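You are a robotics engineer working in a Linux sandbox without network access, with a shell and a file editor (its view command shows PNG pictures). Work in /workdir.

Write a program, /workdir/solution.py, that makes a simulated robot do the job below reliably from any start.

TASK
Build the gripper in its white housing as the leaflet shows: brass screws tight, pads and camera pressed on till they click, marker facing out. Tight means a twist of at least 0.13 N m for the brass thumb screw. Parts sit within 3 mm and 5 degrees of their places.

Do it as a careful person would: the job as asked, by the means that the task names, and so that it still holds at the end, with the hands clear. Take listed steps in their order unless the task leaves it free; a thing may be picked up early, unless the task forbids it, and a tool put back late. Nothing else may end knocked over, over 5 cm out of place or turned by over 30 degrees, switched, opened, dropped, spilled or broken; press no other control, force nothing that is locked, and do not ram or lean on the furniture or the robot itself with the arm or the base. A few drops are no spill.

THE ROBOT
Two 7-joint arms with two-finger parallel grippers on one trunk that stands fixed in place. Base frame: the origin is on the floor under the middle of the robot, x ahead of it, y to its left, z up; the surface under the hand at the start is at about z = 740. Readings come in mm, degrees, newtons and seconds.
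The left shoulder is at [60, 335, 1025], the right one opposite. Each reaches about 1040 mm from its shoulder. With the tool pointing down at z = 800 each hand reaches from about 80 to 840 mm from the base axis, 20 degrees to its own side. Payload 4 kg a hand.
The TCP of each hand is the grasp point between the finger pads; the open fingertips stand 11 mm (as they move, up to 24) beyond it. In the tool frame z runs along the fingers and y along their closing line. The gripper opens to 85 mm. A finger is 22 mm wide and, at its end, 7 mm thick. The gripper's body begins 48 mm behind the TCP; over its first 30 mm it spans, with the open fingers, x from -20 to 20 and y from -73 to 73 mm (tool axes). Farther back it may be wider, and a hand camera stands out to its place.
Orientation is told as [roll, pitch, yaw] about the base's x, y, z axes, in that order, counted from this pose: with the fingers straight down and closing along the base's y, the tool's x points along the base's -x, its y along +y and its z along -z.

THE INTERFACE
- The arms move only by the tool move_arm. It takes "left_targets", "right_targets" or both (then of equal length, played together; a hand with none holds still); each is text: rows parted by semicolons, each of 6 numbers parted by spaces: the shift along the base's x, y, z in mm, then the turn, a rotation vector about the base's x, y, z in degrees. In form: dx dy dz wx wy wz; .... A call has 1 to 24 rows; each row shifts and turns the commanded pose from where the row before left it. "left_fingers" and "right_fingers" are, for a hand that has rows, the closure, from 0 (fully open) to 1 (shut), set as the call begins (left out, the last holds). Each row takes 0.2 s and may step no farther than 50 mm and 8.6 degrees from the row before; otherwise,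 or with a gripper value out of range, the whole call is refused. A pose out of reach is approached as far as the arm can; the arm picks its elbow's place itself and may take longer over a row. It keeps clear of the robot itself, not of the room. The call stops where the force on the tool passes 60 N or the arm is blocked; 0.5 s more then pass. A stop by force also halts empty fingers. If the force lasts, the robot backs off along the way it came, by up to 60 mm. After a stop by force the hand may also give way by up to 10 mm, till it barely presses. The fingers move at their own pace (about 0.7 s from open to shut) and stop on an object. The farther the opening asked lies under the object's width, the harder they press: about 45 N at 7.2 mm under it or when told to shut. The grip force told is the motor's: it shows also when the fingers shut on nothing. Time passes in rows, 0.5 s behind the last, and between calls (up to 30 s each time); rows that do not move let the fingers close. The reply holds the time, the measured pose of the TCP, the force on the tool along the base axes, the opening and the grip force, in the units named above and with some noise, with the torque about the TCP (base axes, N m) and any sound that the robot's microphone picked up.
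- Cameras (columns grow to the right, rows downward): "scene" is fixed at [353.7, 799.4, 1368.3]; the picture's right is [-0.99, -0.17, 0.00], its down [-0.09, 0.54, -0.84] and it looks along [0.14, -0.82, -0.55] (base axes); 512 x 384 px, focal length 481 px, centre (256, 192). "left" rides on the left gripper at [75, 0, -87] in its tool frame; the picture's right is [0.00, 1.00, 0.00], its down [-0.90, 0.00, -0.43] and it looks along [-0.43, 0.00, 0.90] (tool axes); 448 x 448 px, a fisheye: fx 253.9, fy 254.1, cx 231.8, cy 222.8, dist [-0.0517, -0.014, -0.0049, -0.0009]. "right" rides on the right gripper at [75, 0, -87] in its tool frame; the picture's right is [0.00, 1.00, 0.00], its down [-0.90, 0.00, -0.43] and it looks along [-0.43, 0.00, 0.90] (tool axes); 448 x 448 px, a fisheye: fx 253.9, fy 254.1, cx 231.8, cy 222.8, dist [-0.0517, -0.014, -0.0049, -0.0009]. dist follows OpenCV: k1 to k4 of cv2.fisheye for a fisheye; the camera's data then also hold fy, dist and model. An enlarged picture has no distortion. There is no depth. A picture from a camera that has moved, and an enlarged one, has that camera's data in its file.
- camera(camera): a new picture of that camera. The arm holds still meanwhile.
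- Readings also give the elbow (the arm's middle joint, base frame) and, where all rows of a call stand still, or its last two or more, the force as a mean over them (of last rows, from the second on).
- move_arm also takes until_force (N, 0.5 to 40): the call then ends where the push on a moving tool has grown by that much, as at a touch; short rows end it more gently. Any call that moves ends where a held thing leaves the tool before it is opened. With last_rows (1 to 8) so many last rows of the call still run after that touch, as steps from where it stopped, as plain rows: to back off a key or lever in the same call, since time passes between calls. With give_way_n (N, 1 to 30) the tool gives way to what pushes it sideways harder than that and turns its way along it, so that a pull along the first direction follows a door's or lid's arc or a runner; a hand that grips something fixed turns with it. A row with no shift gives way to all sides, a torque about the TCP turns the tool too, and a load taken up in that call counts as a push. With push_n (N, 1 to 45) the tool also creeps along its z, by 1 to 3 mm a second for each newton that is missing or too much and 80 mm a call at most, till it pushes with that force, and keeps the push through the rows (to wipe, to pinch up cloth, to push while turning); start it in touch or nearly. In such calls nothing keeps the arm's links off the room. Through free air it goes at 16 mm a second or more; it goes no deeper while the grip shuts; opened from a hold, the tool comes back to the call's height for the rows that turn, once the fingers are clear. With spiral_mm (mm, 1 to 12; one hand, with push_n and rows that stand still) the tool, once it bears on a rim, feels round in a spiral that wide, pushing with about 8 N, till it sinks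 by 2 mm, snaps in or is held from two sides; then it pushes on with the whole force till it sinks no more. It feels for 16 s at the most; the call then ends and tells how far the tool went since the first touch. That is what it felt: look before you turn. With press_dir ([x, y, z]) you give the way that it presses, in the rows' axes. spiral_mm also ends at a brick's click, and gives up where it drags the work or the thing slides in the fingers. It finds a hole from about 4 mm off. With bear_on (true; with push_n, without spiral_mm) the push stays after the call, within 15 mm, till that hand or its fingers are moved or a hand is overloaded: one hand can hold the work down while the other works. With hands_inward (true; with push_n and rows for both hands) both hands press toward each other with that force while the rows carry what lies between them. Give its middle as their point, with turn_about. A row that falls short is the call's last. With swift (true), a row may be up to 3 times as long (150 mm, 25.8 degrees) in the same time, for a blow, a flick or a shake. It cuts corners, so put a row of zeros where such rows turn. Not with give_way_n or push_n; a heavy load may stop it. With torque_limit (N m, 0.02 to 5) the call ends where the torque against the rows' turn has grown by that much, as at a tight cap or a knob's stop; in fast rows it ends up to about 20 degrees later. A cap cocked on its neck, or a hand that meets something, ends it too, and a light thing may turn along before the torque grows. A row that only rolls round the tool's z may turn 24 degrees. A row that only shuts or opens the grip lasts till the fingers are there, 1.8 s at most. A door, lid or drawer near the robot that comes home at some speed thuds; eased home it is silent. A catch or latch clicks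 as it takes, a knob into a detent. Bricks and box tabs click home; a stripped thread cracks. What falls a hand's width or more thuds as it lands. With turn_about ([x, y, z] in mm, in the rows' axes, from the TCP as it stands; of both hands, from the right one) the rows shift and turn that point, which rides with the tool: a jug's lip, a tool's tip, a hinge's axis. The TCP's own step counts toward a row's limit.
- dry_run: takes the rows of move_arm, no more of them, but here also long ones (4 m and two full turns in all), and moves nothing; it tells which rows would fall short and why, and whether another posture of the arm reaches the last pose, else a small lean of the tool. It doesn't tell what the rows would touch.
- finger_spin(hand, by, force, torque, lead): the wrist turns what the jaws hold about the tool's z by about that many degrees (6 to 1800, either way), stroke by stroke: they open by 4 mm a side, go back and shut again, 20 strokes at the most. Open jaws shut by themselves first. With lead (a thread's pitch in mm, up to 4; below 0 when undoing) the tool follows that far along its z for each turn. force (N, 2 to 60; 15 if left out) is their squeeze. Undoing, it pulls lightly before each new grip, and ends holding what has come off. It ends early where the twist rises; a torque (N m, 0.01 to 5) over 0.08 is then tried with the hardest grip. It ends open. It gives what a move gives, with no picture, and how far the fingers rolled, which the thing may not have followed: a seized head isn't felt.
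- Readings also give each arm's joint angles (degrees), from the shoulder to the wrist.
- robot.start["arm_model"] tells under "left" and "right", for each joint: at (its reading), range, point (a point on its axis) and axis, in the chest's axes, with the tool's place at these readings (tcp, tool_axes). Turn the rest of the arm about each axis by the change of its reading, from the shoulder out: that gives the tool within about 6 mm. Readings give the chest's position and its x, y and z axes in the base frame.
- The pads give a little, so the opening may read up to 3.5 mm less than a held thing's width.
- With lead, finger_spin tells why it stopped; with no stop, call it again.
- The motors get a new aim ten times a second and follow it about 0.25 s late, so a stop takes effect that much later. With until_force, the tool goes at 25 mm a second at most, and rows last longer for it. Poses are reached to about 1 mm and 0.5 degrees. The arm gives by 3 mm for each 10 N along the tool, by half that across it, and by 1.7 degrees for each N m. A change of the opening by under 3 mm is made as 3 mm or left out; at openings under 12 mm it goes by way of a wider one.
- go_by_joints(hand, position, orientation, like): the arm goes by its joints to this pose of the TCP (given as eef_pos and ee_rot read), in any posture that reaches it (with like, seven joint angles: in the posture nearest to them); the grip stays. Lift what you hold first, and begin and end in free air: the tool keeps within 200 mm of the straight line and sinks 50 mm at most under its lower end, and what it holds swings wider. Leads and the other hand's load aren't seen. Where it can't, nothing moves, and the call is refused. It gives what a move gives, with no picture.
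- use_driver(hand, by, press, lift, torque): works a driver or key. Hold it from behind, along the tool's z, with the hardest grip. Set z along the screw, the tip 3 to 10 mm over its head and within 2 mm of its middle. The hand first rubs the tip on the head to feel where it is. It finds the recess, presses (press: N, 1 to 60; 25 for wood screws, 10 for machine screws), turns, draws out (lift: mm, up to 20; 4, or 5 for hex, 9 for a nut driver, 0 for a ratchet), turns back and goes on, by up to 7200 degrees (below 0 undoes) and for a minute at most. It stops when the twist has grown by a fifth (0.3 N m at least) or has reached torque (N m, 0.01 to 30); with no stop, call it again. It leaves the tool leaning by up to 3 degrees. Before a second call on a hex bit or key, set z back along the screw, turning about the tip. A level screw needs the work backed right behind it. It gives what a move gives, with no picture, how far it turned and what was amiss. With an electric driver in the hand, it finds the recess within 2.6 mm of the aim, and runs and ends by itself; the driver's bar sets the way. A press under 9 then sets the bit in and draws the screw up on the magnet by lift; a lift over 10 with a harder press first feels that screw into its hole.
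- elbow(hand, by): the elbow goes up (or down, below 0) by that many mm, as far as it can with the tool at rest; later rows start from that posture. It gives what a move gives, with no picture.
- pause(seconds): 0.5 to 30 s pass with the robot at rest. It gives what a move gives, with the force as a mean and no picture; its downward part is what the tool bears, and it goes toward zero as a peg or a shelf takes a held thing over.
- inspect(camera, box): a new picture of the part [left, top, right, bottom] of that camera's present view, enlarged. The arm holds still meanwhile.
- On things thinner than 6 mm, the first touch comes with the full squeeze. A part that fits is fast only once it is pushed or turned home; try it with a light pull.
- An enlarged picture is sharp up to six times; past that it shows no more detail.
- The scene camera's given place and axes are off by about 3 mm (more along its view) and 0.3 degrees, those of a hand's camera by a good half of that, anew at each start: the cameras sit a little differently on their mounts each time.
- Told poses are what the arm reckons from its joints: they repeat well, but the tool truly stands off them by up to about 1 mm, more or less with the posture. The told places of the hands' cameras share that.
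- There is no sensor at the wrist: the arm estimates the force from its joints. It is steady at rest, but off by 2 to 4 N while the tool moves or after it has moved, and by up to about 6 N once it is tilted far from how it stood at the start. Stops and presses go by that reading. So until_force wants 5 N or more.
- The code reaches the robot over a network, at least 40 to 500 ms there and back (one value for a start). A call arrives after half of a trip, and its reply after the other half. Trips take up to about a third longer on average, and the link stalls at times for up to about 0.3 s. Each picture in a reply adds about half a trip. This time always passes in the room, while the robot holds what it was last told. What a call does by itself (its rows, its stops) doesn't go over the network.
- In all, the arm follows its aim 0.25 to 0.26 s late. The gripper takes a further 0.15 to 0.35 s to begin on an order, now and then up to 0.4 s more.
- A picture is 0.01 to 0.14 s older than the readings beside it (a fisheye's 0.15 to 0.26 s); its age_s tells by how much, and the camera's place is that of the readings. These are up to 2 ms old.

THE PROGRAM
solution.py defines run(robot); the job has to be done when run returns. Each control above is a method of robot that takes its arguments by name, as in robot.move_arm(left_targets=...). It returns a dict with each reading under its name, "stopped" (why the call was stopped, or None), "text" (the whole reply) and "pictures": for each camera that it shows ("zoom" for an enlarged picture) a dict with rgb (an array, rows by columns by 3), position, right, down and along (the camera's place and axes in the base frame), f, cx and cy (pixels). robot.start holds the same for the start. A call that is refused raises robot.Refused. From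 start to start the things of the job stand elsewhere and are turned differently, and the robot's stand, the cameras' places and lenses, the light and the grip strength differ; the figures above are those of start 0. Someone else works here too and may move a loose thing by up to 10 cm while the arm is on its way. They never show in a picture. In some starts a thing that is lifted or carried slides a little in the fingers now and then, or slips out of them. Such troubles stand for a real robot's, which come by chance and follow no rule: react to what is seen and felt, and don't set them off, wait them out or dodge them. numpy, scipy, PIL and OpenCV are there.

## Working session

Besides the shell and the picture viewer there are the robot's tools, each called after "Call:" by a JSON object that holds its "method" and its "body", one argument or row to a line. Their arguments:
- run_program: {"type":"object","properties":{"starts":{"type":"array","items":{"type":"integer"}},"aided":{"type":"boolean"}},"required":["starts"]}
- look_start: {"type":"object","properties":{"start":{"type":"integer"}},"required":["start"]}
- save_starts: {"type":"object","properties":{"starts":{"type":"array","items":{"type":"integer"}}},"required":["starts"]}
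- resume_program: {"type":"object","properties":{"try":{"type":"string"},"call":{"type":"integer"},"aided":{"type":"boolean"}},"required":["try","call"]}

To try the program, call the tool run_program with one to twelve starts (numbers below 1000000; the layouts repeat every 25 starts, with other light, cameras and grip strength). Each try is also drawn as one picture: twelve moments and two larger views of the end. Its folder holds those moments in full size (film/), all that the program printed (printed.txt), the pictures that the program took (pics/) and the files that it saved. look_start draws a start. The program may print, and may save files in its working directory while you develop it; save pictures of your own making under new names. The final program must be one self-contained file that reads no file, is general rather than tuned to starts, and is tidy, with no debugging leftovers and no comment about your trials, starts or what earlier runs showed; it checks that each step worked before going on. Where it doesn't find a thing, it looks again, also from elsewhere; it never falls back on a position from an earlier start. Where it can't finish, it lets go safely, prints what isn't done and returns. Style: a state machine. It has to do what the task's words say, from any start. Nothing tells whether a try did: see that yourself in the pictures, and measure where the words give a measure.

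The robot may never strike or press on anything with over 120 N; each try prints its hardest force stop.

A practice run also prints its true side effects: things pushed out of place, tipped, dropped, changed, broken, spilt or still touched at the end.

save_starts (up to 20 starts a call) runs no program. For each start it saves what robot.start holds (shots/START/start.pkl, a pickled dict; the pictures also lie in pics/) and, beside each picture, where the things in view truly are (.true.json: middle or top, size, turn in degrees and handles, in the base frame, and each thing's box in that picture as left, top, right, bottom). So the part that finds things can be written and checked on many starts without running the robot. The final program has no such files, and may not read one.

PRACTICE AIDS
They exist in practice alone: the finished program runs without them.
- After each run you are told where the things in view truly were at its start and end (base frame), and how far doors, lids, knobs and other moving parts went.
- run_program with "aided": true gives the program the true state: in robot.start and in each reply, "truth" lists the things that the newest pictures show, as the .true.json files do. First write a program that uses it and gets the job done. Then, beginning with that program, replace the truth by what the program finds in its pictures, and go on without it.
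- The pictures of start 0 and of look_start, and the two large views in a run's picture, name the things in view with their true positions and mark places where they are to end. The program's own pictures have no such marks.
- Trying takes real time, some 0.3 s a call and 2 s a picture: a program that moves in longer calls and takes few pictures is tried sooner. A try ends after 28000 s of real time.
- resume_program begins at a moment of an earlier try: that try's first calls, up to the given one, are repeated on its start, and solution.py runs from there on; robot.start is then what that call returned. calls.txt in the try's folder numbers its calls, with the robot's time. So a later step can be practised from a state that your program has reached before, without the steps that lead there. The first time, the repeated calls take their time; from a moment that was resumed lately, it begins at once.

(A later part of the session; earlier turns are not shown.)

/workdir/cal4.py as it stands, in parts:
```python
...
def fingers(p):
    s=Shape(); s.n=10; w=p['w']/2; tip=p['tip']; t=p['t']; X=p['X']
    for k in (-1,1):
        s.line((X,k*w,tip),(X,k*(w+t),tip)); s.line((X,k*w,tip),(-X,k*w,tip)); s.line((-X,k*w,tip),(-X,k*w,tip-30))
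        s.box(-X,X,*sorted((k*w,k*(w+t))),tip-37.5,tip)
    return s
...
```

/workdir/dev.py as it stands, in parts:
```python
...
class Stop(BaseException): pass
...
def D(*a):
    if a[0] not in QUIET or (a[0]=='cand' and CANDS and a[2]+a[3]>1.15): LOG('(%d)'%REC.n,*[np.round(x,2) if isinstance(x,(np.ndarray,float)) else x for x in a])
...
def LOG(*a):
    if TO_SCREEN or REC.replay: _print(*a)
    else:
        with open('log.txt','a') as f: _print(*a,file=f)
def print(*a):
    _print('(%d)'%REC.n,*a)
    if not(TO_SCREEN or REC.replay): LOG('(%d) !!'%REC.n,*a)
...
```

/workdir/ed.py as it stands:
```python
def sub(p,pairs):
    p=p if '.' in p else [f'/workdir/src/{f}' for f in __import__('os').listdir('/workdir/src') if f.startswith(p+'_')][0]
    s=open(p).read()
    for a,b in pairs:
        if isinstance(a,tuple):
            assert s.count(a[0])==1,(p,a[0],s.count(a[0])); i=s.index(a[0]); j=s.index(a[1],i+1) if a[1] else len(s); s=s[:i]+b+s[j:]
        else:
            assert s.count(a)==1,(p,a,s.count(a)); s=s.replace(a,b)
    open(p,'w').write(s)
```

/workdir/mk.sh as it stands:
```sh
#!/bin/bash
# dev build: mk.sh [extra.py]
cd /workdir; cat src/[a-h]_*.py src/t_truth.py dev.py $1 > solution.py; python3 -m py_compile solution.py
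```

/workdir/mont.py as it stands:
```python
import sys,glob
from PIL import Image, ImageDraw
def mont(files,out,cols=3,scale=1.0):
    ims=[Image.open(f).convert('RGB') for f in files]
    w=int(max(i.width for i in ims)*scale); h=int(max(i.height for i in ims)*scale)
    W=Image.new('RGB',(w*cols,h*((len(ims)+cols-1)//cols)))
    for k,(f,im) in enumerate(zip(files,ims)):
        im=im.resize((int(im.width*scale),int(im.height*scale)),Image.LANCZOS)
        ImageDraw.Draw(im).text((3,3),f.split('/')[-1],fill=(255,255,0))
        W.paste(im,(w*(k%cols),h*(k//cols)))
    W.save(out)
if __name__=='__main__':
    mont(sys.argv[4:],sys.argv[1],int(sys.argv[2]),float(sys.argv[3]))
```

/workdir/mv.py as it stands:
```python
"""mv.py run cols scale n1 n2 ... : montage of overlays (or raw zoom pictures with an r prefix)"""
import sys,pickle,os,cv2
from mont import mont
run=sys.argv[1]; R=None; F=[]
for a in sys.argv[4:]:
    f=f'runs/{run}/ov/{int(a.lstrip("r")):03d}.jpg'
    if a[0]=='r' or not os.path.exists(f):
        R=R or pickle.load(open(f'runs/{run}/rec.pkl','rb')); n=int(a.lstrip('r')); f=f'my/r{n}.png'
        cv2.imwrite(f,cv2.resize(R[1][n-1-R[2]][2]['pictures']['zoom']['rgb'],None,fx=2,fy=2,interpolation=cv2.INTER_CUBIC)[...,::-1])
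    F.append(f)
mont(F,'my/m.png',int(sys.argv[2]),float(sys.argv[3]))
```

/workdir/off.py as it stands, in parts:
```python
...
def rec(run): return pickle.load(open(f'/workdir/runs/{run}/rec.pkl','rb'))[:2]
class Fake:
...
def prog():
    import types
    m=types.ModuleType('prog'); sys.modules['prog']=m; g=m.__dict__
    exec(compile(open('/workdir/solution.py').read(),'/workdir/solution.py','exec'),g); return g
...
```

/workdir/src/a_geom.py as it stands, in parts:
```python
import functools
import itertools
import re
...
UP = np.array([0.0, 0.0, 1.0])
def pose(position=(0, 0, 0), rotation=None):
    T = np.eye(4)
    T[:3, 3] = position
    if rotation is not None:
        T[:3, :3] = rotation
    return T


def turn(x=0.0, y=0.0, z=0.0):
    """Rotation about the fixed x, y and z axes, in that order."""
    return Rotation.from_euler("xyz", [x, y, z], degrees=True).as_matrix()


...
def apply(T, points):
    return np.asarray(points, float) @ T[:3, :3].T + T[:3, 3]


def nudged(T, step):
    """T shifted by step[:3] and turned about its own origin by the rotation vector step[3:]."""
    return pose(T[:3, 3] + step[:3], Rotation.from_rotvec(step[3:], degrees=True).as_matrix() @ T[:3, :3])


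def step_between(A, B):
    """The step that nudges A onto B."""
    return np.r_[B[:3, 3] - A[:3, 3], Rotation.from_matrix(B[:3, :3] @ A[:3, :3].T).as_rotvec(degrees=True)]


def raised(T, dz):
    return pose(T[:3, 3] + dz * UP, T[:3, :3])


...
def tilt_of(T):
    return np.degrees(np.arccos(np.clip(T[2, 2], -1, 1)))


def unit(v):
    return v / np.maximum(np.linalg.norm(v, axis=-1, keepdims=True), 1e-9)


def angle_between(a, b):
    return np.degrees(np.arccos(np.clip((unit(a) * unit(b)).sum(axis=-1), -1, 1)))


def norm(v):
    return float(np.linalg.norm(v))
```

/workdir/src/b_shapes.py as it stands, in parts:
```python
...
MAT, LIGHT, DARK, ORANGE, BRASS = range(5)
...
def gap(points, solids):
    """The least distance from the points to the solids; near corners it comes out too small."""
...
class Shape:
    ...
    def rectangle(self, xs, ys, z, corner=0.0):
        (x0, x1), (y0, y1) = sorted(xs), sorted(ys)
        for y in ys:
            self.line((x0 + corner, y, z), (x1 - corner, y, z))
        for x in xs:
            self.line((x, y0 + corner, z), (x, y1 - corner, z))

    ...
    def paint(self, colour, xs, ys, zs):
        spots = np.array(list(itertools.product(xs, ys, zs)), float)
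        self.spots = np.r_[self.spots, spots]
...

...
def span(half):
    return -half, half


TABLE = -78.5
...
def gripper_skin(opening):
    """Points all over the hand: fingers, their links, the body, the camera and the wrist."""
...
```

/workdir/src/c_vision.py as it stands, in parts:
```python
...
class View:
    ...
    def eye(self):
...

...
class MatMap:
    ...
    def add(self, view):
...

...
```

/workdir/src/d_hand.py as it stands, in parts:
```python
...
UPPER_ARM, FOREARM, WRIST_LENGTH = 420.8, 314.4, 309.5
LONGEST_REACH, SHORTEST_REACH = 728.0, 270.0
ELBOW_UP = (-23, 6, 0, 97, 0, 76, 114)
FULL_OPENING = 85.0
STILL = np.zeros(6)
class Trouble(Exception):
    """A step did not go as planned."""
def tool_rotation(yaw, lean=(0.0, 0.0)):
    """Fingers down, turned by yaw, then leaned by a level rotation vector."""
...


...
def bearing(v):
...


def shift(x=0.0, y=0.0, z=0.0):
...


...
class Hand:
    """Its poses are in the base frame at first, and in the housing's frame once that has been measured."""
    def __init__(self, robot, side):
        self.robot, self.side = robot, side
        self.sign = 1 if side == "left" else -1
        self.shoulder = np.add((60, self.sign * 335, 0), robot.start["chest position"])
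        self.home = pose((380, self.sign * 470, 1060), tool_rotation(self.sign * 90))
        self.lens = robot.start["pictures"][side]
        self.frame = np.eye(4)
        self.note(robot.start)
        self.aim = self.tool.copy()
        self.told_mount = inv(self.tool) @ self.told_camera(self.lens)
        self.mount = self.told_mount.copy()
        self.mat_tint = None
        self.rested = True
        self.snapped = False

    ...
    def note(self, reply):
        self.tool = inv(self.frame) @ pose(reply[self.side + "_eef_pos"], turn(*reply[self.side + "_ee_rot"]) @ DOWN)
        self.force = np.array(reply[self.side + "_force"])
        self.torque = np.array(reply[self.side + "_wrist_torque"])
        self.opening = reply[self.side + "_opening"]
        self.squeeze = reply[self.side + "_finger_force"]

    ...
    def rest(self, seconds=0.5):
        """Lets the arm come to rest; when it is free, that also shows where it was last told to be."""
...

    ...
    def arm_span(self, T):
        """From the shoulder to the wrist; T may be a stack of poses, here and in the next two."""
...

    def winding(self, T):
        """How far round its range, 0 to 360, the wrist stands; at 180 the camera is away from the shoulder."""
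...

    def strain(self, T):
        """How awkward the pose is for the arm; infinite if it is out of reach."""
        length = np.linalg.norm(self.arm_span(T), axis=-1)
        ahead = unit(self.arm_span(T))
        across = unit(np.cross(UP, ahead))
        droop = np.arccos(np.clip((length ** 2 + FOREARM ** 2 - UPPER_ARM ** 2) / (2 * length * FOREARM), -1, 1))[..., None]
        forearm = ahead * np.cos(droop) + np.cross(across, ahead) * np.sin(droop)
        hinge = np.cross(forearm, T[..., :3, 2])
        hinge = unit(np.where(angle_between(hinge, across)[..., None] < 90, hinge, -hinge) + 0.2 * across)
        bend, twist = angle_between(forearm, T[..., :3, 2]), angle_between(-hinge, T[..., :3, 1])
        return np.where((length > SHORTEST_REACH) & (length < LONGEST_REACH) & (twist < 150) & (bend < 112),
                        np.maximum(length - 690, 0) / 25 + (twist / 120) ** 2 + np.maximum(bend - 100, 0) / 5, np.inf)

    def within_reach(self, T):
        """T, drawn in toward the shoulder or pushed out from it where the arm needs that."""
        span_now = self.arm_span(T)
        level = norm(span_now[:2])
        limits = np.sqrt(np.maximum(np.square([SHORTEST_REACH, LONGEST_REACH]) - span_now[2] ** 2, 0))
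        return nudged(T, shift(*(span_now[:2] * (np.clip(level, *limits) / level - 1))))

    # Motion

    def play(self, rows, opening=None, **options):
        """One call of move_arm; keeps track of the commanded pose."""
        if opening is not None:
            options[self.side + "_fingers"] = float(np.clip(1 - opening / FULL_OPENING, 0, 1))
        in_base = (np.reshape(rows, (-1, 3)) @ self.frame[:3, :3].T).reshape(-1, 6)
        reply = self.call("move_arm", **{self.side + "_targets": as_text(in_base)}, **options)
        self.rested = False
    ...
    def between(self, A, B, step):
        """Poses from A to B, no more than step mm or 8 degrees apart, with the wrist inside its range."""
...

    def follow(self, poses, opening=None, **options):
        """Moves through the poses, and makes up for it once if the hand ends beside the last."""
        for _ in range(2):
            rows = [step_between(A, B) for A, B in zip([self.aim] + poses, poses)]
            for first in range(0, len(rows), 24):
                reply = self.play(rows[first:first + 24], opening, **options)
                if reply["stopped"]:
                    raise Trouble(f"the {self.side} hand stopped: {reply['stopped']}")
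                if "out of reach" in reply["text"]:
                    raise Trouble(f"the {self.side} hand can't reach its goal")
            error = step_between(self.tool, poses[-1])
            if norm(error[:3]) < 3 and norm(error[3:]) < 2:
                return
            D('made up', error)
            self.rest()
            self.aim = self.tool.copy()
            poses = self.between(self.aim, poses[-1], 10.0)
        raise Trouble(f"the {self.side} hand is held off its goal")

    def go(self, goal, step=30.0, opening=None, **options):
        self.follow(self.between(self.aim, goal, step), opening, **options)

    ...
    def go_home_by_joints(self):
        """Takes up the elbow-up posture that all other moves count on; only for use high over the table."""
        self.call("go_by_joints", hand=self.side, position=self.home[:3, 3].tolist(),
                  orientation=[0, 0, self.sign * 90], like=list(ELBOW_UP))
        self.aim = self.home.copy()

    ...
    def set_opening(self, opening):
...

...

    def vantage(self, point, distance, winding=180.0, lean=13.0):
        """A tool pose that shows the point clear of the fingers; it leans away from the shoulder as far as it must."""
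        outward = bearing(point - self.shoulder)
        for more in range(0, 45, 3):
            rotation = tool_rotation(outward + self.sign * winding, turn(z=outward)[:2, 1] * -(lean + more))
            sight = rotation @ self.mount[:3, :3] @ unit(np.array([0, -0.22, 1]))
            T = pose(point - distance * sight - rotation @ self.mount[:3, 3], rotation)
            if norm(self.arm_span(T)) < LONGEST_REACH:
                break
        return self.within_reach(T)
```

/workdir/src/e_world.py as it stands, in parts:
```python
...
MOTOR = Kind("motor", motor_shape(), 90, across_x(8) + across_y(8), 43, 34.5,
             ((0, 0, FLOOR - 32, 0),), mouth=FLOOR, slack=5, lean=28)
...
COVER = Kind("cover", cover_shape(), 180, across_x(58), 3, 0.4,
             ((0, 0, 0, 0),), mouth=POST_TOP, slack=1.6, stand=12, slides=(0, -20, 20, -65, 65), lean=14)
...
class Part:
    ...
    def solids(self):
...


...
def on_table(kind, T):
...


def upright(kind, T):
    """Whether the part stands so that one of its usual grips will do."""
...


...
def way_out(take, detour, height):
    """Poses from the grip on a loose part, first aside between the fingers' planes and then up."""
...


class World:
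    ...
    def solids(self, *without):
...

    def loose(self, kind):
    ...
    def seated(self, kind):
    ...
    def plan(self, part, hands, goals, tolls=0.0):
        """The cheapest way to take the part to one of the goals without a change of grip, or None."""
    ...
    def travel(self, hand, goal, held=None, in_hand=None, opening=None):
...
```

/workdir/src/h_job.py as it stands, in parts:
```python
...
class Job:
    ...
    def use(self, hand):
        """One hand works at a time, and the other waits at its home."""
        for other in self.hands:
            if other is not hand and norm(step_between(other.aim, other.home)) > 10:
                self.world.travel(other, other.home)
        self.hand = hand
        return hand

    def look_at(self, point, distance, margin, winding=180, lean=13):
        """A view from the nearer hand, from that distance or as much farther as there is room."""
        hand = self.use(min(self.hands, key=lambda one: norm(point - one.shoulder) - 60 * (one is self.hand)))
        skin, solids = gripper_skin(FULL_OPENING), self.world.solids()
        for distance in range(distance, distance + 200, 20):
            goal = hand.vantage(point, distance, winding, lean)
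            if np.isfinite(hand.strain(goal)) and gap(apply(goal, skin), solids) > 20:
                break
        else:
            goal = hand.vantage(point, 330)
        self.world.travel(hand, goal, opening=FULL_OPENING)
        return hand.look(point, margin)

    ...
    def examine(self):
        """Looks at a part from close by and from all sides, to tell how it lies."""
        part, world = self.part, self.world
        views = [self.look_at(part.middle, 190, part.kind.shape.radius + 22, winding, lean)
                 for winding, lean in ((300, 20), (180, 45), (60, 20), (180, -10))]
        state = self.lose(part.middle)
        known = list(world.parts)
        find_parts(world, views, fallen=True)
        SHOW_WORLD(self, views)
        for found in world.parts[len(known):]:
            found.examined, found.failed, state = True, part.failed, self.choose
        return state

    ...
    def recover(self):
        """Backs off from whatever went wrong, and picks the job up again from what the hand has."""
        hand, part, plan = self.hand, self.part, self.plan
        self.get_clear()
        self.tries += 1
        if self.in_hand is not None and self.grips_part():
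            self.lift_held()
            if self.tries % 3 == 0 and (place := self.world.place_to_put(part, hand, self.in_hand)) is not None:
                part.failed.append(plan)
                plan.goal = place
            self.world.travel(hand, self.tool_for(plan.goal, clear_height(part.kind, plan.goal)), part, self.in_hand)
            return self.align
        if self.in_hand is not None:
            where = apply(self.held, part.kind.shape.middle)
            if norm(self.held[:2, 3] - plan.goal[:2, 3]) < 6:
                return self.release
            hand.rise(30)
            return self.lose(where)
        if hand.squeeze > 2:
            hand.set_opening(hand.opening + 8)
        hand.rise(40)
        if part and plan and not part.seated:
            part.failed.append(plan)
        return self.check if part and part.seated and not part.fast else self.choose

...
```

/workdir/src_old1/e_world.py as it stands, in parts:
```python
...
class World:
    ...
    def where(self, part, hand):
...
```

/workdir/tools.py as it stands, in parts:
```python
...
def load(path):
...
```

```bash
cd /workdir; python3 - <<'E'
import pickle
for run,lo,hi in(('024_start2',1,101),('025_start2',101,135)):
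    S,L,b=pickle.load(open(f'runs/{run}/rec.pkl','rb')); last=None
    for n in range(lo,hi):
        nm,k,r=L[n-1-b]
        if nm in('move_arm','go_by_joints') and ('left_targets' in k or k.get('hand')=='left'): print(n,nm[:4],r.get('left_eef_pos'),r.get('left_ee_rot'),r.get('left_joint angles'),r.get('left_elbow'),r['clock'],[l for l in r['text'].split('\n') if not l.startswith(('left_','right_','chest','clock','left j','right j'))])
m=pickle.load(open('runs/024_start2/rec.pkl','rb'))[0]['arm_model']['left']; print(m)
E
```

```text
2 go_b [379.7, 470.6, 1060.4] [-0.1, 0.2, 90.0] [-27.5, 6.0, -3.8, 97.5, 0.1, 76.5, 113.7] [96.2, 355.0, 1443.0] 6.2 []
25 move [571.0, 8.8, 949.6] [-0.3, 12.8, 147.4] [29.7, 35.5, -4.2, 76.4, 3.4, 55.4, -1.9] [273.9, 213.9, 1367.8] 51.8 []
28 move [596.6, -32.1, 958.3] [-0.1, 0.3, -142.6] [37.8, 52.3, 11.8, 40.6, -9.0, 87.7, -67.5] [327.0, 130.0, 1281.0] 56.8 []
31 move [567.5, -11.8, 952.0] [19.3, -11.0, -94.1] [48.1, 31.9, 22.3, 87.3, -18.4, 41.7, -107.4] [214.0, 167.0, 1381.1] 61.6 []
34 move [536.6, 30.8, 926.2] [0.0, 32.2, 147.4] [25.1, 24.8, -9.0, 109.8, 15.3, 13.9, -13.5] [221.1, 259.9, 1407.2] 67.7 []
37 move [588.2, 19.2, 951.5] [-19.1, -10.7, 29.1] [2.8, 39.8, -47.2, 84.9, 41.0, 48.6, 92.5] [325.9, 324.0, 1351.0] 73.8 []
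40 move [619.7, 1.1, 957.6] [0.0, -0.1, 77.2] [21.0, 56.0, -33.4, 38.6, 27.3, 90.3, 61.7] [386.0, 212.1, 1262.9] 78.3 []
43 move [381.3, 469.6, 1060.1] [0.1, 0.0, 89.8] [-52.2, 8.2, -32.9, 96.5, 4.6, 76.7, 108.8] [90.1, 378.9, 1441.9] 84.3 []
63 move [365.2, 228.3, 969.0] [0.2, 13.0, 160.6] [-48.1, 0.4, -64.6, 123.7, -0.7, 43.1, 3.4] [50.9, 334.1, 1445.8] 120.7 []
66 move [516.8, 224.5, 970.0] [0.1, 13.1, 166.4] [-22.6, 24.9, -49.4, 101.1, 26.5, 51.5, -23.0] [216.0, 403.1, 1409.1] 125.9 []
69 move [670.5, 221.3, 969.4] [-0.2, 13.2, 169.3] [-11.0, 42.9, -42.6, 69.8, 33.0, 65.1, -20.5] [337.0, 391.0, 1335.9] 130.1 []
72 move [675.3, 82.4, 969.6] [-0.4, 12.6, 157.5] [5.2, 48.9, -41.4, 57.0, 34.3, 71.5, -17.7] [373.0, 308.0, 1305.0] 134.4 []
75 move [522.5, 86.5, 968.8] [0.0, 13.0, 151.8] [-3.6, 32.5, -49.4, 91.0, 31.9, 56.8, -25.6] [281.1, 351.0, 1382.1] 139.4 []
78 move [372.8, 94.3, 969.1] [-0.2, 13.2, 142.2] [-13.6, 16.8, -61.8, 113.8, 23.1, 46.9, -22.0] [171.1, 366.1, 1428.8] 143.7 []
81 move [497.8, 156.7, 847.6] [-0.1, 0.0, 147.4] [-6.1, 43.6, -45.3, 96.9, 36.6, 55.3, -20.4] [343.8, 367.9, 1333.1] 178.0 []
84 move [526.6, 137.2, 820.0] [-0.1, 0.1, 147.9] [-2.0, 48.7, -42.2, 91.2, 38.1, 55.1, -20.9] [373.0, 348.0, 1306.0] 181.6 []
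87 move [526.4, 136.8, 798.6] [-0.1, 0.2, 148.0] [-1.2, 50.4, -40.6, 92.2, 39.4, 52.3, -22.0] [381.0, 343.8, 1296.1] 185.6 []
88 move [526.6, 137.0, 798.9] [-0.1, 0.2, 148.0] [-1.2, 50.3, -40.6, 92.2, 39.4, 52.3, -22.0] [381.0, 343.8, 1296.1] 187.0 []
91 move [526.6, 137.3, 822.2] [-0.1, 0.2, 148.0] [-1.9, 48.3, -41.8, 91.2, 37.5, 55.1, -20.5] [370.9, 347.0, 1308.0] 190.4 []
92 move [525.7, 137.6, 895.4] [-0.1, 0.3, 148.0] [-4.1, 42.8, -46.4, 86.9, 33.2, 64.3, -17.1] [341.2, 357.2, 1337.1] 191.9 ['stopped in row 4 (left hand): the held thing left the tool; the commanded pose is now the measured one']
94 move [525.4, 138.0, 925.7] [-0.1, 0.3, 148.0] [-4.4, 40.6, -47.3, 84.4, 31.1, 68.3, -15.4] [329.0, 358.2, 1347.1] 194.8 []
95 move [475.7, 160.5, 970.2] [-0.1, 13.3, 156.9] [-16.2, 22.5, -51.4, 104.6, 25.6, 50.0, -22.7] [208.1, 381.1, 1415.1] 196.4 []
98 move [405.7, 158.2, 969.3] [11.4, 6.5, -145.8] [-9.9, 10.6, -41.6, 114.9, 11.4, 44.6, -71.2] [131.1, 349.1, 1439.0] 200.8 []
101 move [527.9, 90.7, 852.4] [17.6, -9.7, -86.0] [18.6, 32.2, -12.9, 108.4, 23.3, 21.5, -144.2] [273.1, 264.0, 1382.0] 206.3 []
104 move [503.0, 134.9, 851.5] [0.0, 45.0, 155.8] [63.7, 44.4, 58.7, 141.7, 41.7, -51.7, -51.2] [200.0, 66.0, 1321.0] 213.4 []
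107 move [552.7, 141.3, 853.1] [-17.4, -9.8, 37.0] [61.5, 47.4, 67.1, 109.7, 107.7, -49.8, 5.2] [217.8, 59.0, 1305.0] 220.5 []
110 move [545.3, 116.1, 857.0] [-0.1, -9.6, 155.7] [56.0, 68.6, 82.4, 73.6, 119.0, -96.4, -139.4] [289.9, 9.9, 1173.0] 227.6 []
113 move [378.8, 469.6, 1060.2] [-0.2, 0.3, 89.8] [42.3, 14.9, 83.7, 99.4, 164.6, -79.4, -45.8] [152.0, 261.0, 1430.0] 263.6 []
134 move [389.1, 190.6, 1058.8] [15.6, 2.6, -127.6] [71.9, 62.6, 139.5, 111.2, 121.6, -117.4, -175.3] [192.1, -22.0, 1214.9] 308.6 ['left hand out of reach, approached as far as the arm can: row 21 (row 21: joint 6, 7 at its end (1 is at the shoulder); short by 8.0 mm and 4.0 degrees)']
{'at': [-0.58, 18.54, -37.08, 83.41, 11.16, 81.77, 143.33], 'range': [[-175.0, 175.0], [-126.0, 126.0], [-175.0, 175.0], [2.0, 145.0], [-175.0, 175.0], [-117.0, 117.0], [-175.0, 175.0]], 'point': [[60.0, 330.0, -128.4], [59.9, 335.4, 0.0], [126.8, 342.4, 199.5], [190.1, 338.0, 400.2], [351.9, 209.7, 371.5], [435.9, 147.0, 356.4], [435.8, 146.8, 188.9]], 'axis': [[0.0, 0.0, -1.0], [-0.0102, 0.9999, 0.0], [0.3179, 0.0032, 0.9481], [0.5635, 0.8036, -0.1917], [0.7939, -0.5909, -0.1432], [0.5971, 0.8022, -0.0001], [0.0, -0.0001, -1.0]], 'slides': [False, False, False, False, False, False, False], 'tcp': [435.8, 146.8, 46.9], 'tool_axes': [[-1.0, -0.0002, 0.0], [-0.0002, 1.0, -0.0001], [0.0, -0.0001, -1.0]]}
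```

```bash
cd /workdir; cat > t9.py <<'E'
import off,pickle,glob,numpy as np
g=off.prog(); globals().update({k:v for k,v in g.items() if k[0]!='_' and k!='print'})
np.set_printoptions(precision=0,suppress=True,linewidth=170)
rows=[]
for run in sorted(glob.glob('runs/02[1-4]*')):
    try: S,L,b=pickle.load(open(run+'/rec.pkl','rb'))
    except Exception: continue
    H={s:Hand(off.Fake(S),s) for s in('left','right')}
    for i,(nm,k,r) in enumerate(L):
        if nm!='move_arm': continue
        s='left' if 'left_targets' in k else 'right'; h=H[s]; h.note(r); T=h.tool
        sp=h.arm_span(T); length=norm(sp); ahead=unit(sp); across=unit(np.cross(UP,ahead))
        droop=np.arccos(np.clip((length**2+FOREARM**2-UPPER_ARM**2)/(2*length*FOREARM),-1,1))
        fore=ahead*np.cos(droop)+np.cross(across,ahead)*np.sin(droop)
        sb=np.degrees(np.arctan2(np.cross(fore,T[:3,2])@across,fore@T[:3,2])); side=np.degrees(np.arcsin(T[:3,2]@across))
        rows.append((sb,side,length,h.winding(T),r[s+'_joint angles'],run[5:]+' %d '%(i+1)+s[0]))
rows.sort(key=lambda r:r[0])
seen=set()
for r in rows[:400]:
    key=(r[5].split()[0],round(r[0]/2),round(r[1]/2))
    if key in seen or r[0]>27: continue
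    seen.add(key); print('%.0f side %.0f len %.0f wind %.0f'%r[:4],np.array(r[4]),r[5])
J=np.array([r[4] for r in rows if not r[5].startswith('024_start2')]); print(J.min(0),J.max(0))
E
python3 t9.py
```

```text
-37 side 0 len 271 wind 180 [ 64.  45.  59. 142.  42. -52. -51.] 024_start2 104 l
8 side -2 len 456 wind 176 [ 11.  38. -21. 105.  55.  12. -46.] 021_start0 321 l
9 side 0 len 372 wind 180 [ 14.  18.  -6. 122.  10.   9.  -9.] 023_start5 34 l
9 side -1 len 461 wind 177 [ 10.  38. -24. 104.  54.  15. -45.] 021_start0 320 l
11 side -2 len 466 wind 176 [  9.  39. -25. 103.  50.  16. -40.] 021_start0 343 l
11 side 0 len 407 wind 180 [ 23.  22.  -7. 115.  13.  11. -12.] 021_start1 34 l
12 side -0 len 409 wind 180 [ 24.  22.  -6. 114.   9.  12.  -8.] 023_start6 34 l
12 side -0 len 409 wind 180 [ 23.  22.  -6. 114.   9.  12.  -8.] 023_start8 34 l
12 side 0 len 414 wind 180 [ 27.  22.  -2. 114.   2.  12.  -1.] 022_start2 15 r
12 side -0 len 411 wind 180 [ 27.  22.  -3. 114.   3.  12.  -2.] 021_start0 15 r
12 side 0 len 409 wind 180 [ 23.  22.  -7. 114.  10.  12.  -9.] 023_start3 34 l
12 side 0 len 414 wind 180 [ 27.  22.  -3. 114.   1.  12.  -0.] 024_start2 15 r
13 side -0 len 417 wind 180 [ 19.  22.   0. 113.  -2.  12.   3.] 023_start4 15 r
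13 side -0 len 418 wind 180 [ 28.  22.  -1. 113.   1.  13.  -1.] 023_start7 15 r
13 side -2 len 468 wind 177 [  7.  38. -28. 102.  50.  19. -40.] 021_start0 335 l
14 side -0 len 432 wind 180 [ 25.  25.  -9. 110.  15.  14. -14.] 024_start2 34 l
14 side 0 len 435 wind 180 [ 30.  25.  -3. 110.   3.  13.  -2.] 023_start6 15 r
14 side -0 len 437 wind 180 [ 31.  25.  -2. 109.   4.  14.  -3.] 021_start1 15 r
14 side 0 len 437 wind 180 [ 30.  25.  -3. 109.   3.  14.  -2.] 023_start3 15 r
14 side 0 len 439 wind 180 [ 30.  25.  -3. 109.   3.  14.  -1.] 023_start8 15 r
14 side -0 len 433 wind 180 [ 25.  25. -10. 110.  15.  15. -14.] 021_start0 34 l
14 side 0 len 435 wind 180 [ 24.  25. -10. 109.  16.  15. -13.] 022_start2 34 l
15 side -0 len 437 wind 180 [ 24.  25. -10. 109.  15.  15. -13.] 023_start7 34 l
16 side -0 len 450 wind 180 [ 25.  26.  -1. 106.  -0.  15.   1.] 024_start11 34 l
16 side -2 len 467 wind 176 [  4.  33. -32. 102.  46.  21. -36.] 021_start0 347 l
18 side 0 len 325 wind 263 [ 55.  34.  31. 131. -44.  25. -37.] 021_start1 457 l
19 side -0 len 480 wind 180 [ 28.  29.  -3. 100.   4.  19.  -3.] 024_start11 15 r
19 side -1 len 489 wind 177 [  7.  41. -29.  98.  45.  25. -34.] 021_start0 310 l
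20 side -0 len 496 wind 180 [37. 31. -4. 97.  6. 20. -5.] 023_start5 15 r
20 side 1 len 439 wind 304 [  18.   32.  -14.  108.   25.   22. -146.] 024_start2 101 l
21 side -2 len 440 wind 56 [ 61.  47.  67. 110. 108. -50.   5.] 024_start2 107 l
21 side -1 len 495 wind 177 [  6.  42. -31.  96.  45.  27. -33.] 021_start0 309 l
22 side -1 len 497 wind 177 [  6.  42. -32.  96.  44.  28. -33.] 021_start0 308 l
22 side 0 len 330 wind 263 [ 59.  32.  36. 131. -40.  29. -41.] 021_start1 455 l
23 side 0 len 525 wind 180 [ 29.  35. -11.  90.  17.  23. -14.] 023_start4 34 l
23 side 0 len 370 wind 172 [ 18.  36.  -7. 122.  11.  23.  -1.] 023_start4 388 r
24 side -0 len 365 wind 171 [  8.  34.  -2. 123.   3.  24.   7.] 023_start7 306 r
24 side -1 len 500 wind 177 [  5.  40. -33.  95.  42.  30. -30.] 021_start0 313 l
25 side -0 len 335 wind 153 [  7.  30. -28. 128.  30.  28.  -3.] 023_start8 137 l
25 side -1 len 507 wind 176 [  6.  43. -33.  94.  44.  32. -31.] 021_start0 299 l
26 side -0 len 384 wind 194 [ -7.  45. -44. 118.  52.  39. -62.] 024_start11 149 l
[-157.  -59. -149.   17.  -64.    9. -112.] [ 84.  75.  74. 134.  62. 109. 146.]
```

```bash
cd /workdir; python3 - <<'E'
from ed import sub
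sub('a',[('import functools\n','import contextlib\nimport functools\n')])
sub('d',[
('LONGEST_REACH, SHORTEST_REACH = 728.0, 270.0\n','LONGEST_REACH, SHORTEST_REACH = 728.0, 270.0\nLEAST_BEND, MOST_BEND = 13.0, 112.0\n'),
('''        self.frame = np.eye(4)
        self.note(robot.start)''','''        self.frame = np.eye(4)
        self.twisted = True         # the arm may be out of its usual posture
        self.note(robot.start)'''),
('''        self.torque = np.array(reply[self.side + "_wrist_torque"])
''','''        self.twisted |= reply[self.side + "_joint angles"][5] < 0
'''),
(('    def strain(self, T):','    # Motion'),'''    def wrist(self, T):
        """With the elbow up: how far the wrist is bent, the level axis of that bend, and how far the hand is twisted."""
        length = np.linalg.norm(self.arm_span(T), axis=-1, keepdims=True)
        ahead = unit(self.arm_span(T))
        across = unit(np.cross(UP, ahead))
        droop = np.arccos(np.clip((length ** 2 + FOREARM ** 2 - UPPER_ARM ** 2) / (2 * length * FOREARM), -1, 1))
        forearm = ahead * np.cos(droop) + np.cross(across, ahead) * np.sin(droop)
        hinge = np.cross(forearm, T[..., :3, 2])
        bend = np.degrees(np.arctan2((hinge * across).sum(axis=-1), (forearm * T[..., :3, 2]).sum(axis=-1)))
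        return bend, across, angle_between(-hinge, T[..., :3, 1])

    def strain(self, T):
        """How awkward the pose is for the arm; infinite if it is out of reach."""
        length = np.linalg.norm(self.arm_span(T), axis=-1)
        bend, _, twist = self.wrist(T)
        possible = (length > SHORTEST_REACH) & (length < LONGEST_REACH) & (bend > LEAST_BEND) & (bend < MOST_BEND)
        return np.where(possible & (twist < 150), np.maximum(length - 690, 0) / 25 + (twist / 120) ** 2
                        + np.maximum(np.abs(bend - 63) - 37, 0) / 5, np.inf)

    def within_reach(self, T):
        """T, leaned and shifted toward the shoulder or away from it where the arm needs that."""
        for _ in range(4):
            bend, across, _ = self.wrist(T)
            excess = bend - np.clip(bend, LEAST_BEND, MOST_BEND)
            T = nudged(T, np.r_[0, 0, 0, -0.6 * excess * across])
            span_now = self.arm_span(T)
            limits = np.sqrt(np.maximum(np.square([SHORTEST_REACH, LONGEST_REACH]) - span_now[2] ** 2, 0))
            T = nudged(T, shift(*(unit(span_now[:2]) * np.clip(norm(span_now[:2]), *limits) - span_now[:2])))
            if not excess:
                break
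        return T

'''),
(('    def follow(self','    def go(self'),'''    def play_poses(self, poses, opening=None, **options):
        """Returns the reply to the last call, which is the first that stops or falls short."""
        rows = [step_between(A, B) for A, B in zip([self.aim] + poses, poses)]
        for first in range(0, len(rows), 24):
            reply = self.play(rows[first:first + 24], opening, **options)
            if reply["stopped"] or "out of reach" in reply["text"]:
                break
        return reply

    def follow(self, poses, opening=None, **options):
        """Moves through the poses, and makes up for it once if the hand ends beside the last."""
        for _ in range(2):
            trail = [self.aim] + poses
            reply = self.play_poses(poses, opening, **options)
            if reply["stopped"]:
                raise Trouble(f"the {self.side} hand stopped: {reply['stopped']}")
            if "out of reach" in reply["text"]:
                self.twisted = True
                k = np.argmin([norm(step_between(self.tool, T)) for T in trail])
                self.play_poses(self.between(self.aim, trail[k], 10.0) + trail[:k][::-1])
                raise Trouble(f"the {self.side} hand can't reach its goal")
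            error = step_between(self.tool, poses[-1])
            if norm(error[:3]) < 3 and norm(error[3:]) < 2:
                return
            D('made up', error)
            self.rest()
            self.aim = self.tool.copy()
            poses = self.between(self.aim, poses[-1], 10.0)
        raise Trouble(f"the {self.side} hand is held off its goal")

'''),
('''position=self.home[:3, 3].tolist(),
                  orientation=[0, 0, self.sign * 90], like=list(ELBOW_UP))
        self.aim = self.home.copy()''','''position=(self.frame @ self.home)[:3, 3].tolist(),
                  orientation=[0, 0, self.sign * 90], like=list(ELBOW_UP))
        self.aim, self.twisted = self.home.copy(), False'''),
(('    def vantage(',None),'''    def vantage(self, point, distance, winding=180.0, lean=13.0, slant=0.0):
        """A tool pose that shows the point clear of the fingers.

        It leans away from the shoulder, as nearly by 'lean' as the arm allows; 'slant' makes the camera look flatter.
        """
        outward, poses = bearing(point - self.shoulder), []
        for more in sorted(range(-36, 45, 3), key=abs):
            rotation = tool_rotation(outward + self.sign * winding, turn(z=outward)[:2, 1] * -(lean + more)) @ turn(y=-slant)
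            sight = rotation @ self.mount[:3, :3] @ unit(np.array([0, -0.22, 1]))
            poses.append(pose(point - distance * sight - rotation @ self.mount[:3, 3], rotation))
        return self.within_reach(poses[np.isfinite(self.strain(np.array(poses))).argmax()])
'''),
])
sub('h',[
('''        self.hand = hand
        return hand

    def look_at(self, point, distance, margin, winding=180, lean=13):''','''        self.hand = hand
        self.untwist()
        return hand

    def untwist(self):
        """Where the arm has left its usual posture, takes it home and back into that."""
        hand = self.hand
        if hand.twisted:
            with contextlib.suppress(Trouble):
                self.world.travel(hand, hand.home, None if self.in_hand is None else self.part, self.in_hand)
            if hand.tool[2, 3] < 130:
                self.world.travel(hand, hand.within_reach(raised(hand.aim, 150 - hand.aim[2, 3])))
            hand.go_home_by_joints()

    def look_at(self, point, distance, margin, winding=180, lean=13, slant=0):'''),
('goal = hand.vantage(point, distance, winding, lean)\n            if np.isfinite(hand.strain(goal)) and gap(','goal = hand.vantage(point, distance, winding, lean, slant)\n            if gap('),
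('''part.kind.shape.radius + 22, winding, lean)
                 for winding, lean in ((300, 20), (180, 45), (60, 20), (180, -10))]''','''part.kind.shape.radius + 22, *view)
                 for view in ((290, 0, 22), (180, 0, 22), (70, 0, 22), (180, 13, 0))]'''),
('''                plan.goal = place
            self.world.travel(''','''                plan.goal = place
            self.untwist()
            self.world.travel('''),
])
E
grep -n "torque" src/[a-h]*.py; cat > x2.py <<'E'
RESUME=('024_start2',100,'examine'); CANDS=False
_c=Job.choose
def choose(job):
    if job.world.seated(MOTOR) or job.troubles>5: raise Stop()
    return _c(job)
Job.choose=choose
Hand.twisted=False
E
./mk.sh x2.py;  (timeout 550 python3 t7.py 023_start3 mot scr > my/a.txt 2>&1 & timeout 550 python3 t7.py 023_start3 pad mar > my/b.txt 2>&1; wait); cat my/a.txt my/b.txt
```

```text
src/h_job.py:440:            reply = hand.call("finger_spin", hand=hand.side, by=40, force=60, torque=0.14)
motor [-165.    0.] tilt 90 R0r39/50(20) R89r0/0(14) R0r30/59(13) R89r0/0(14) R0l50/39(13) R0r44/45(13) 123 s
screw [-140.    0.] tilt 65 l5/59(11) r24/39(9) r24/39(9) r14/50(11) l35/30(9) l19/45(10) 1 s
screw [-140.    0.] tilt 90 R65r5/20(14) l30/59(15) r30/59(16) R65l10/15(13) l30/59(14) l30/59(17) 18 s
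pad [-140.    0.] tilt 90 R89l0/0(13) R0l30/59(13) R0r30/59(13) R89l0/0(13) R0l50/39(12) R0r39/50(12) 26 s
pad [-140.    0.] tilt 90 R0l39/50(13) R89l0/0(14) R89r0/0(14) R89l0/0(14) R0r40/50(13) R0l39/50(13) 44 s
pad [-140.    0.] tilt 180 R180l0/0(25) R89l34/55(30) R89r34/55(29) R89l40/50(27) R89l50/40(24) R89r40/50(24) 66 s
marker plate [-140.    0.] tilt 90 R89r0/0(15) R0l35/54(14) R0r44/45(13) R89l0/0(15) R0l35/54(14) R0l30/59(14) 23 s
marker plate [-140.    0.] tilt 90 R89l0/0(15) R0l44/45(14) R0r39/50(14) R89l0/0(15) R0l40/50(14) R0r44/45(13) 35 s
```

Call:
{"method": "resume_program", "body": {
  "try": "024_start2",
  "call": 100,
  "aided": true
}}

```text
start 2: the program ran to its end; ended at 425 s after 91 calls; force stops 0; side effects: none; picture: runs/026_start2/film.png
truly, at the start (base frame, mm): gripper motor middle [527.0, 137.0, 764.0], turned -32.0 degrees; brass pinion middle [381.0, 38.0, 750.0], turned -151.0 degrees; toothed jaw middle [682.0, 143.0, 773.0], turned -162.0 degrees; toothed jaw middle [733.0, -92.0, 773.0], turned -74.0 degrees; gripper cover middle [705.0, -236.0, 754.0], turned -93.0 degrees; marker plate middle [504.0, 70.0, 774.0], turned -101.0 degrees; finger pad middle [499.0, -125.0, 751.0], turned 85.0 degrees; finger pad middle [542.0, -290.0, 751.0], turned 17.0 degrees; brass thumb screw middle [511.0, -58.0, 753.0], turned 169.0 degrees; brass thumb screw middle [714.0, 50.0, 753.0], turned -41.0 degrees; wrist camera middle [532.0, -2.0, 753.0], turned 60.0 degrees; cover screw holder middle [585.0, -200.0, 747.0], turned -90.0 degrees; marker plate holder middle [504.0, 70.0, 747.0], turned -101.0 degrees; cover rest middle [705.0, -236.0, 746.0], turned -93.0 degrees; white home button middle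 [505.0, 355.0, 747.0], turned -90.0 degrees; black ring light middle [469.0, -487.0, 747.0], turned -90.0 degrees
truly, at the end (base frame, mm): gripper motor middle [615.0, -20.0, 800.0], turned 0.0 degrees; brass pinion middle [381.0, 38.0, 750.0], turned -151.0 degrees; toothed jaw middle [682.0, 143.0, 773.0], turned -162.0 degrees; toothed jaw middle [733.0, -92.0, 773.0], turned -74.0 degrees; gripper cover middle [705.0, -236.0, 754.0], turned -93.0 degrees; marker plate middle [504.0, 70.0, 774.0], turned -101.0 degrees; finger pad middle [499.0, -125.0, 751.0], turned 85.0 degrees; finger pad middle [542.0, -290.0, 751.0], turned 17.0 degrees; brass thumb screw middle [511.0, -58.0, 753.0], turned 169.0 degrees; brass thumb screw middle [714.0, 50.0, 753.0], turned -41.0 degrees; wrist camera middle [532.0, -2.0, 753.0], turned 60.0 degrees; marker plate holder middle [504.0, 70.0, 747.0], turned -101.0 degrees; cover screw holder middle [585.0, -200.0, 747.0], turned -90.0 degrees; gripper leaflet middle [888.0, 23.0, 873.0], turned -93.0 degrees; cover rest middle [705.0, -236.0, 746.0], turned -93.0 degrees; black ring light middle [469.0, -487.0, 747.0], turned -90.0 degrees
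(191) STOP
(191) real 184 s, cpu 49 s
```

```bash
cd /workdir; cat runs/026_start2/log.txt | cut -c1-250; ls runs/026_start2/ov | tr '\n' ' '
```

```text
(112) world pin -234,59 | jaw 117,-100 | jaw 39,163 | cov 90,-216 | scr 99,70 | scr -104,-38 | pad -116,-104 | pad -73,-269 | cam -82,19 | mar -111,91 | mot -74,146 (off 18) tilt 90 missing []
(112) plan motor right 21.94 0.0 [-190.    174.25  -64.5 ] -90.0 lean 70.0
(116) sight 1.0 0.53 77 [-0.26 -0.07 -0.21  0.   -0.   -2.05]
(119) sight 0.81 0.85 65 [ 0.09 -0.58 -0.02  0.02  0.01  1.66]
(123) gripped 28.1 31.5 0.93 45 [ 0.4  -0.37  0.18  0.38  0.06  0.68]
(127) in hand 0.27 45 [-1.31  0.04] free 0.63 [-2.78 -0.25  4.26  0.25  0.66  0.42]
(147) world pin -234,59 | jaw 117,-100 | jaw 39,163 | cov 90,-216 | scr 99,70 | scr -104,-38 | pad -116,-104 | pad -73,-269 | cam -82,19 | mar -111,91 | mot -190,177 (off 104) tilt 90 missing []
(147) plan motor left 12.51 -0.0 [-190.  -100.   -78.5] 30.0 lean 50.0
(150) sight 0.67 0.62 142 [ 0.6   0.26  0.37 -0.07 -0.   -0.16]
(153) sight 0.7 0.68 142 [-0.19  0.02  0.07 -0.06 -0.01  0.05]
(157) gripped 28.1 31.4 0.7 115 [-1.27 -0.73  0.45 -0.1   0.11  0.87]
(162) in hand 0.75 114 [-0.28 -0.  ] free 0.73 [-0.23 -0.08  0.23  0.1  -0.01  0.1 ]
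(167) plan motor left 0.82 -0.0 [  0.    0.  -42.5] 0.0 lean 0.0
(170) sight 1.03 0.63 142 [ 0.7   0.88 -0.03 -0.01 -0.01 -0.12]
(173) sight 1.08 0.7 135 [-0.62  0.24 -0.22  0.02  0.02  0.07]
(177) gripped 8.0 32.3 0.56 87 [-0.95  0.38 -0.07  0.38  0.83  0.28]
(181) in hand 0.68 87 [0.13 0.35] free 0.52 [ 0.01 -0.06  0.39 -0.07  1.5  -0.14]
(182) anchor 0.61 162 [-0.42  0.19  0.  ]
(185) lowered [ 0.36  0.45 -0.92  0.21  0.03  0.08] [1.2 1.3 2. ]
(191) sight 1.08 0.55 124 [ 0.25  0.37  0.24  0.01 -0.   -0.17]
(191) !! STOP
(191) !! real 184 s, cpu 49 s
103.jpg 106.jpg 109.jpg 112.jpg 116.jpg 119.jpg 123.jpg 127.jpg 138.jpg 141.jpg 144.jpg 147.jpg 150.jpg 153.jpg 157.jpg 162.jpg 170.jpg 173.jpg 177.jpg 181.jpg 182.jpg 191.jpg 
```

```bash
cd /workdir; python3 mv.py 026_start2 4 0.38 116 119 123 127 141 150 157 162;  python3 tr.py 026_start2 motor 120 135 | cut -c1-170
```

```text
120 move_ 278.5 r [553.2, 111.8, 765.0] [0.4, 1.7, -0.7] 38.8 [([558.0, 108.0, 754.0], -20.0, 90)] 
121 move_ 279.9 r [553.6, 111.8, 766.1] [-0.6, 0.6, 1.2] 28.1 [([558.0, 108.0, 754.0], 37.0, 90)] 
122 pause 281.2 r [553.6, 111.8, 766.1] [-0.6, 0.7, 1.4] 28.1 [([558.0, 108.0, 754.0], 37.0, 90)] 
123 inspe None r None None None [([558.0, 108.0, 754.0], 37.0, 90)] 
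124 move_ 283.3 r [553.3, 111.7, 788.6] [-0.2, 1.5, -1.4] 28.1 [([557.0, 108.0, 776.0], 47.0, 90)] 
125 move_ 287.8 r [424.4, 135.7, 786.8] [-0.3, 1.6, -1.4] 28.1 [([424.0, 130.0, 772.0], 84.0, 92)] 
126 pause 289.1 r [424.5, 135.6, 787.5] [-0.2, 1.7, -1.2] 28.1 [([425.0, 130.0, 773.0], 83.0, 92)] 
127 inspe None r None None None [([425.0, 130.0, 773.0], 83.0, 92)] 
128 move_ 291.0 r [425.2, 136.9, 793.1] [-1.3, 0.4, -2.4] 28.1 [([425.0, 131.0, 778.0], 75.0, 91)] 
129 move_ 292.7 r [425.0, 137.2, 777.0] [0.3, 1.4, -2.3] 28.1 [([425.0, 131.0, 762.0], 78.0, 91)] 
130 move_ 294.5 r [424.9, 137.5, 768.7] [-1.2, 0.7, -1.4] 28.1 [([425.0, 132.0, 754.0], 79.0, 91)] 
131 move_ 295.9 r [424.7, 137.4, 767.3] [-0.6, 2.8, 0.2] 35.3 [([425.0, 132.0, 754.0], -90.0, 90)] 
132 pause 297.3 r [424.7, 137.5, 767.6] [-0.4, 2.6, -0.2] 35.3 [([425.0, 132.0, 754.0], -90.0, 90)] 
133 move_ 299.1 r [425.2, 136.5, 804.0] [-0.4, 0.7, -0.7] 35.3 [([425.0, 132.0, 754.0], -90.0, 90)] 
134 move_ 304.6 r [379.8, -471.1, 1059.5] [-0.2, 2.2, -1.0] 35.3 [([425.0, 132.0, 754.0], -90.0, 90)] 
135 move_ 310.9 l [424.1, 151.4, 1060.7] [1.6, -0.3, -0.4] 84.7 [([425.0, 132.0, 754.0], -90.0, 90)] 
```

View /workdir/my/m.png

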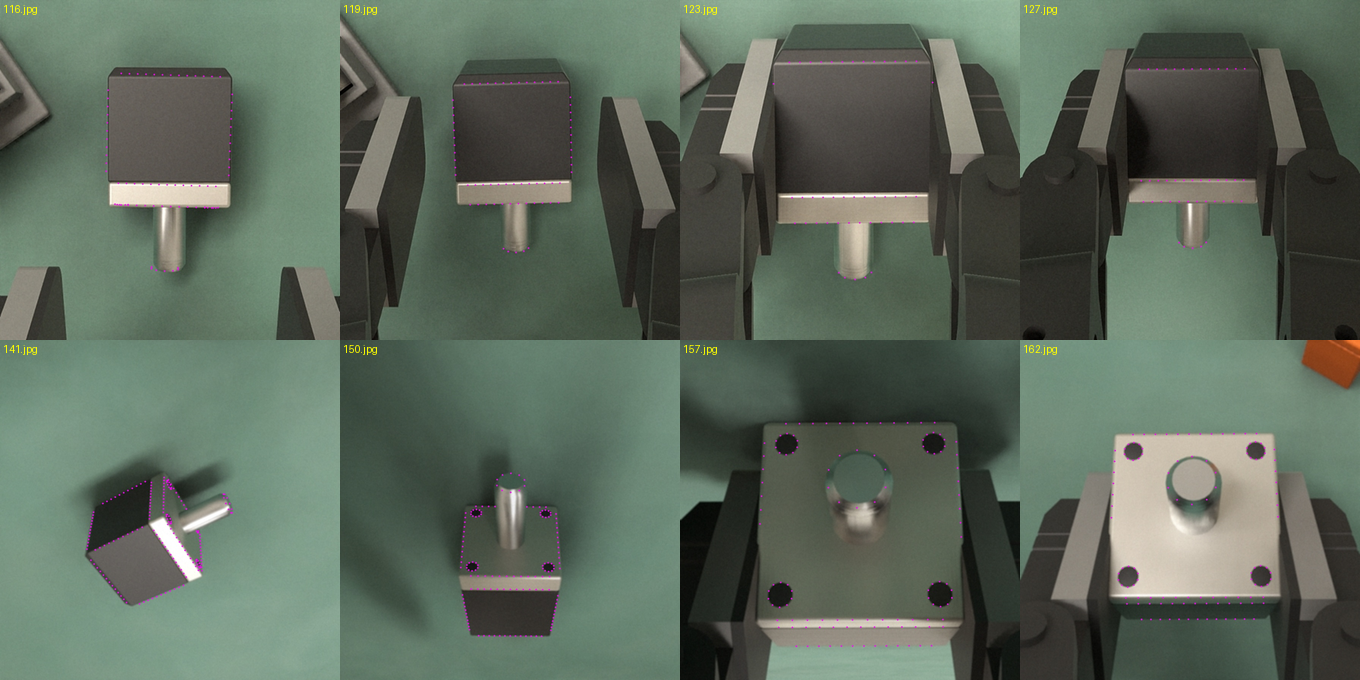

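```bash
cd /workdir; python3 - <<'E'
from ed import sub
sub('b',[('''    s.rectangle(span(14), span(14), 2, corner=1)
''','''    s.rectangle(span(14), span(14), 2, corner=1)
    s.rectangle(span(12), span(12), 0, corner=1)
'''),('''    s.paint(DARK, (-7, 7), span(14), [15])
    return s''','''    s.paint(DARK, (-7, 7), span(14), [15])
    s.paint(DARK, span(6), span(6), [0])
    return s''')])
E
cat > drop.py <<'E'
Hand.twisted=False
_rng=np.random.default_rng(SEED)
_carry=Job.carry
def carry(job):
    part,hand=job.part,job.hand
    if DROPS.get(part.kind.name) and upright(part.kind,part.pose) and not on_table(part.kind,job.plan.goal):
        DROPS[part.kind.name]-=1
        for goal in way_out(hand.aim,job.plan.detour,65): hand.go(goal,8.0)
        skin=np.r_[gripper_skin(round(hand.opening+25 if hand.opening<60 else 85)),apply(job.in_hand,part.kind.shape.skin)]; solids=job.world.solids(part)
        for _ in range(200):
            a=_rng.uniform(0,2*np.pi); T=nudged(hand.aim,np.r_[0,0,0,_rng.uniform(*LEAN)*np.array([np.cos(a),np.sin(a),0])*(0.3 if part.kind is COVER else 1)])
            if np.isfinite(hand.strain(T)) and gap(apply(T,skin),solids)>12 and apply(T,skin)[:,2].min()>TABLE+25: hand.go(T); break
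        hand.play([shift(z=6)]*4,min(hand.opening+25,85)); hand.set_opening(0)
        LOG('TEST DROP',part.kind.name)
        raise Trouble('test: let go')
    return _carry(job)
Job.carry=carry
_ex=Job.examine
def examine(job):
    k=job.part.kind; s=_ex(job)
    LOG('   truth',[(t['centre'],t.get('yaw'),t.get('tilt')) for t in REC.truth if t['name'].endswith(k.name)],'mine',[(np.round(apply(job.hand.frame,p.middle)),round(tilt_of(p.pose))) for p in job.world.loose(k)])
    return s
Job.examine=examine
_ch=Job.choose
def choose(job):
    if job.troubles>MAXT: raise Stop()
    return _ch(job)
Job.choose=choose
E
cat > x2.py <<'E'
RESUME=('024_start11',80,'choose'); CANDS=True; SEED=1; LEAN=(35,55); MAXT=18
DROPS={'pinion':1,'jaw':2,'cover':1,'screw':2,'pad':2,'camera':1,'marker plate':1}
E
cat drop.py >> x2.py; ./mk.sh x2.py; python3 -c "
import pickle;S=pickle.load(open('runs/024_start11/snaps.pkl','rb'));print({k:[a for a,b in v] for k,v in S.items() if k<130})"; grep -n "!!\|felt\|screw down\|touched" runs/024_start11/log.txt | cut -c1-200
```

```text
{0: ['prepare'], 43: ['survey'], 80: ['choose', 'approach'], 83: ['grasp'], 90: ['carry'], 92: ['align'], 95: ['insert'], 97: ['release'], 100: ['check'], 103: ['choose', 'survey']}
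47:(237) felt [ 0.3   1.15 -1.36 -0.06  0.24 -0.26] [-0.5 -9.6  6.9]
60:(326) screw down -4.98
71:(408) screw down -5.09
80:(437) touched 1.49
92:(476) touched 1.21
104:(515) touched 2.48
121:(561) !! real 797 s, cpu 117 s
```

```bash
cd /workdir; grep -n "world\|leaflet" runs/024_start11/log.txt | cut -c1-250; python3 -c "
import pickle;S=pickle.load(open('runs/024_start11/snaps.pkl','rb'));print({k:[a for a,b in v] for k,v in S.items() if 100<k<150})"; python3 mv.py 024_start11 4 0.38 r47 r50 r53 r56 r59 r62 r65 r68 r71 r74 r77 r80
```

```text
3:(80) leaflet 0.97850436 [164.    4.  -78.5] -1.0
4:(80) world mot 40,161 | jaw 82,123 | jaw -77,86 | cov 61,-171 | scr 48,-284 | scr -58,-281 | pad -71,9 | pad -116,130 | cam 39,273 | mar -137,-18 missing ['pinion']
13:(142) world jaw 82,123 | jaw -77,86 | cov 61,-171 | scr 48,-284 | scr -58,-281 | pad -71,9 | pad -116,130 | cam 39,273 | mar -137,-18 | pin -257,153 missing []
{103: ['choose', 'survey'], 142: ['choose', 'approach'], 145: ['grasp']}Traceback (most recent call last):
  File "/workdir/mv.py", line 9, in <module>
    cv2.imwrite(f,cv2.resize(R[1][n-1-R[2]][2]['pictures']['zoom']['rgb'],None,fx=2,fy=2,interpolation=cv2.INTER_CUBIC)[...,::-1])
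                             ~~~~~~~~~~~~~~~~~~~~~~~~~~~~~^^^^^^^^
KeyError: 'zoom'
```

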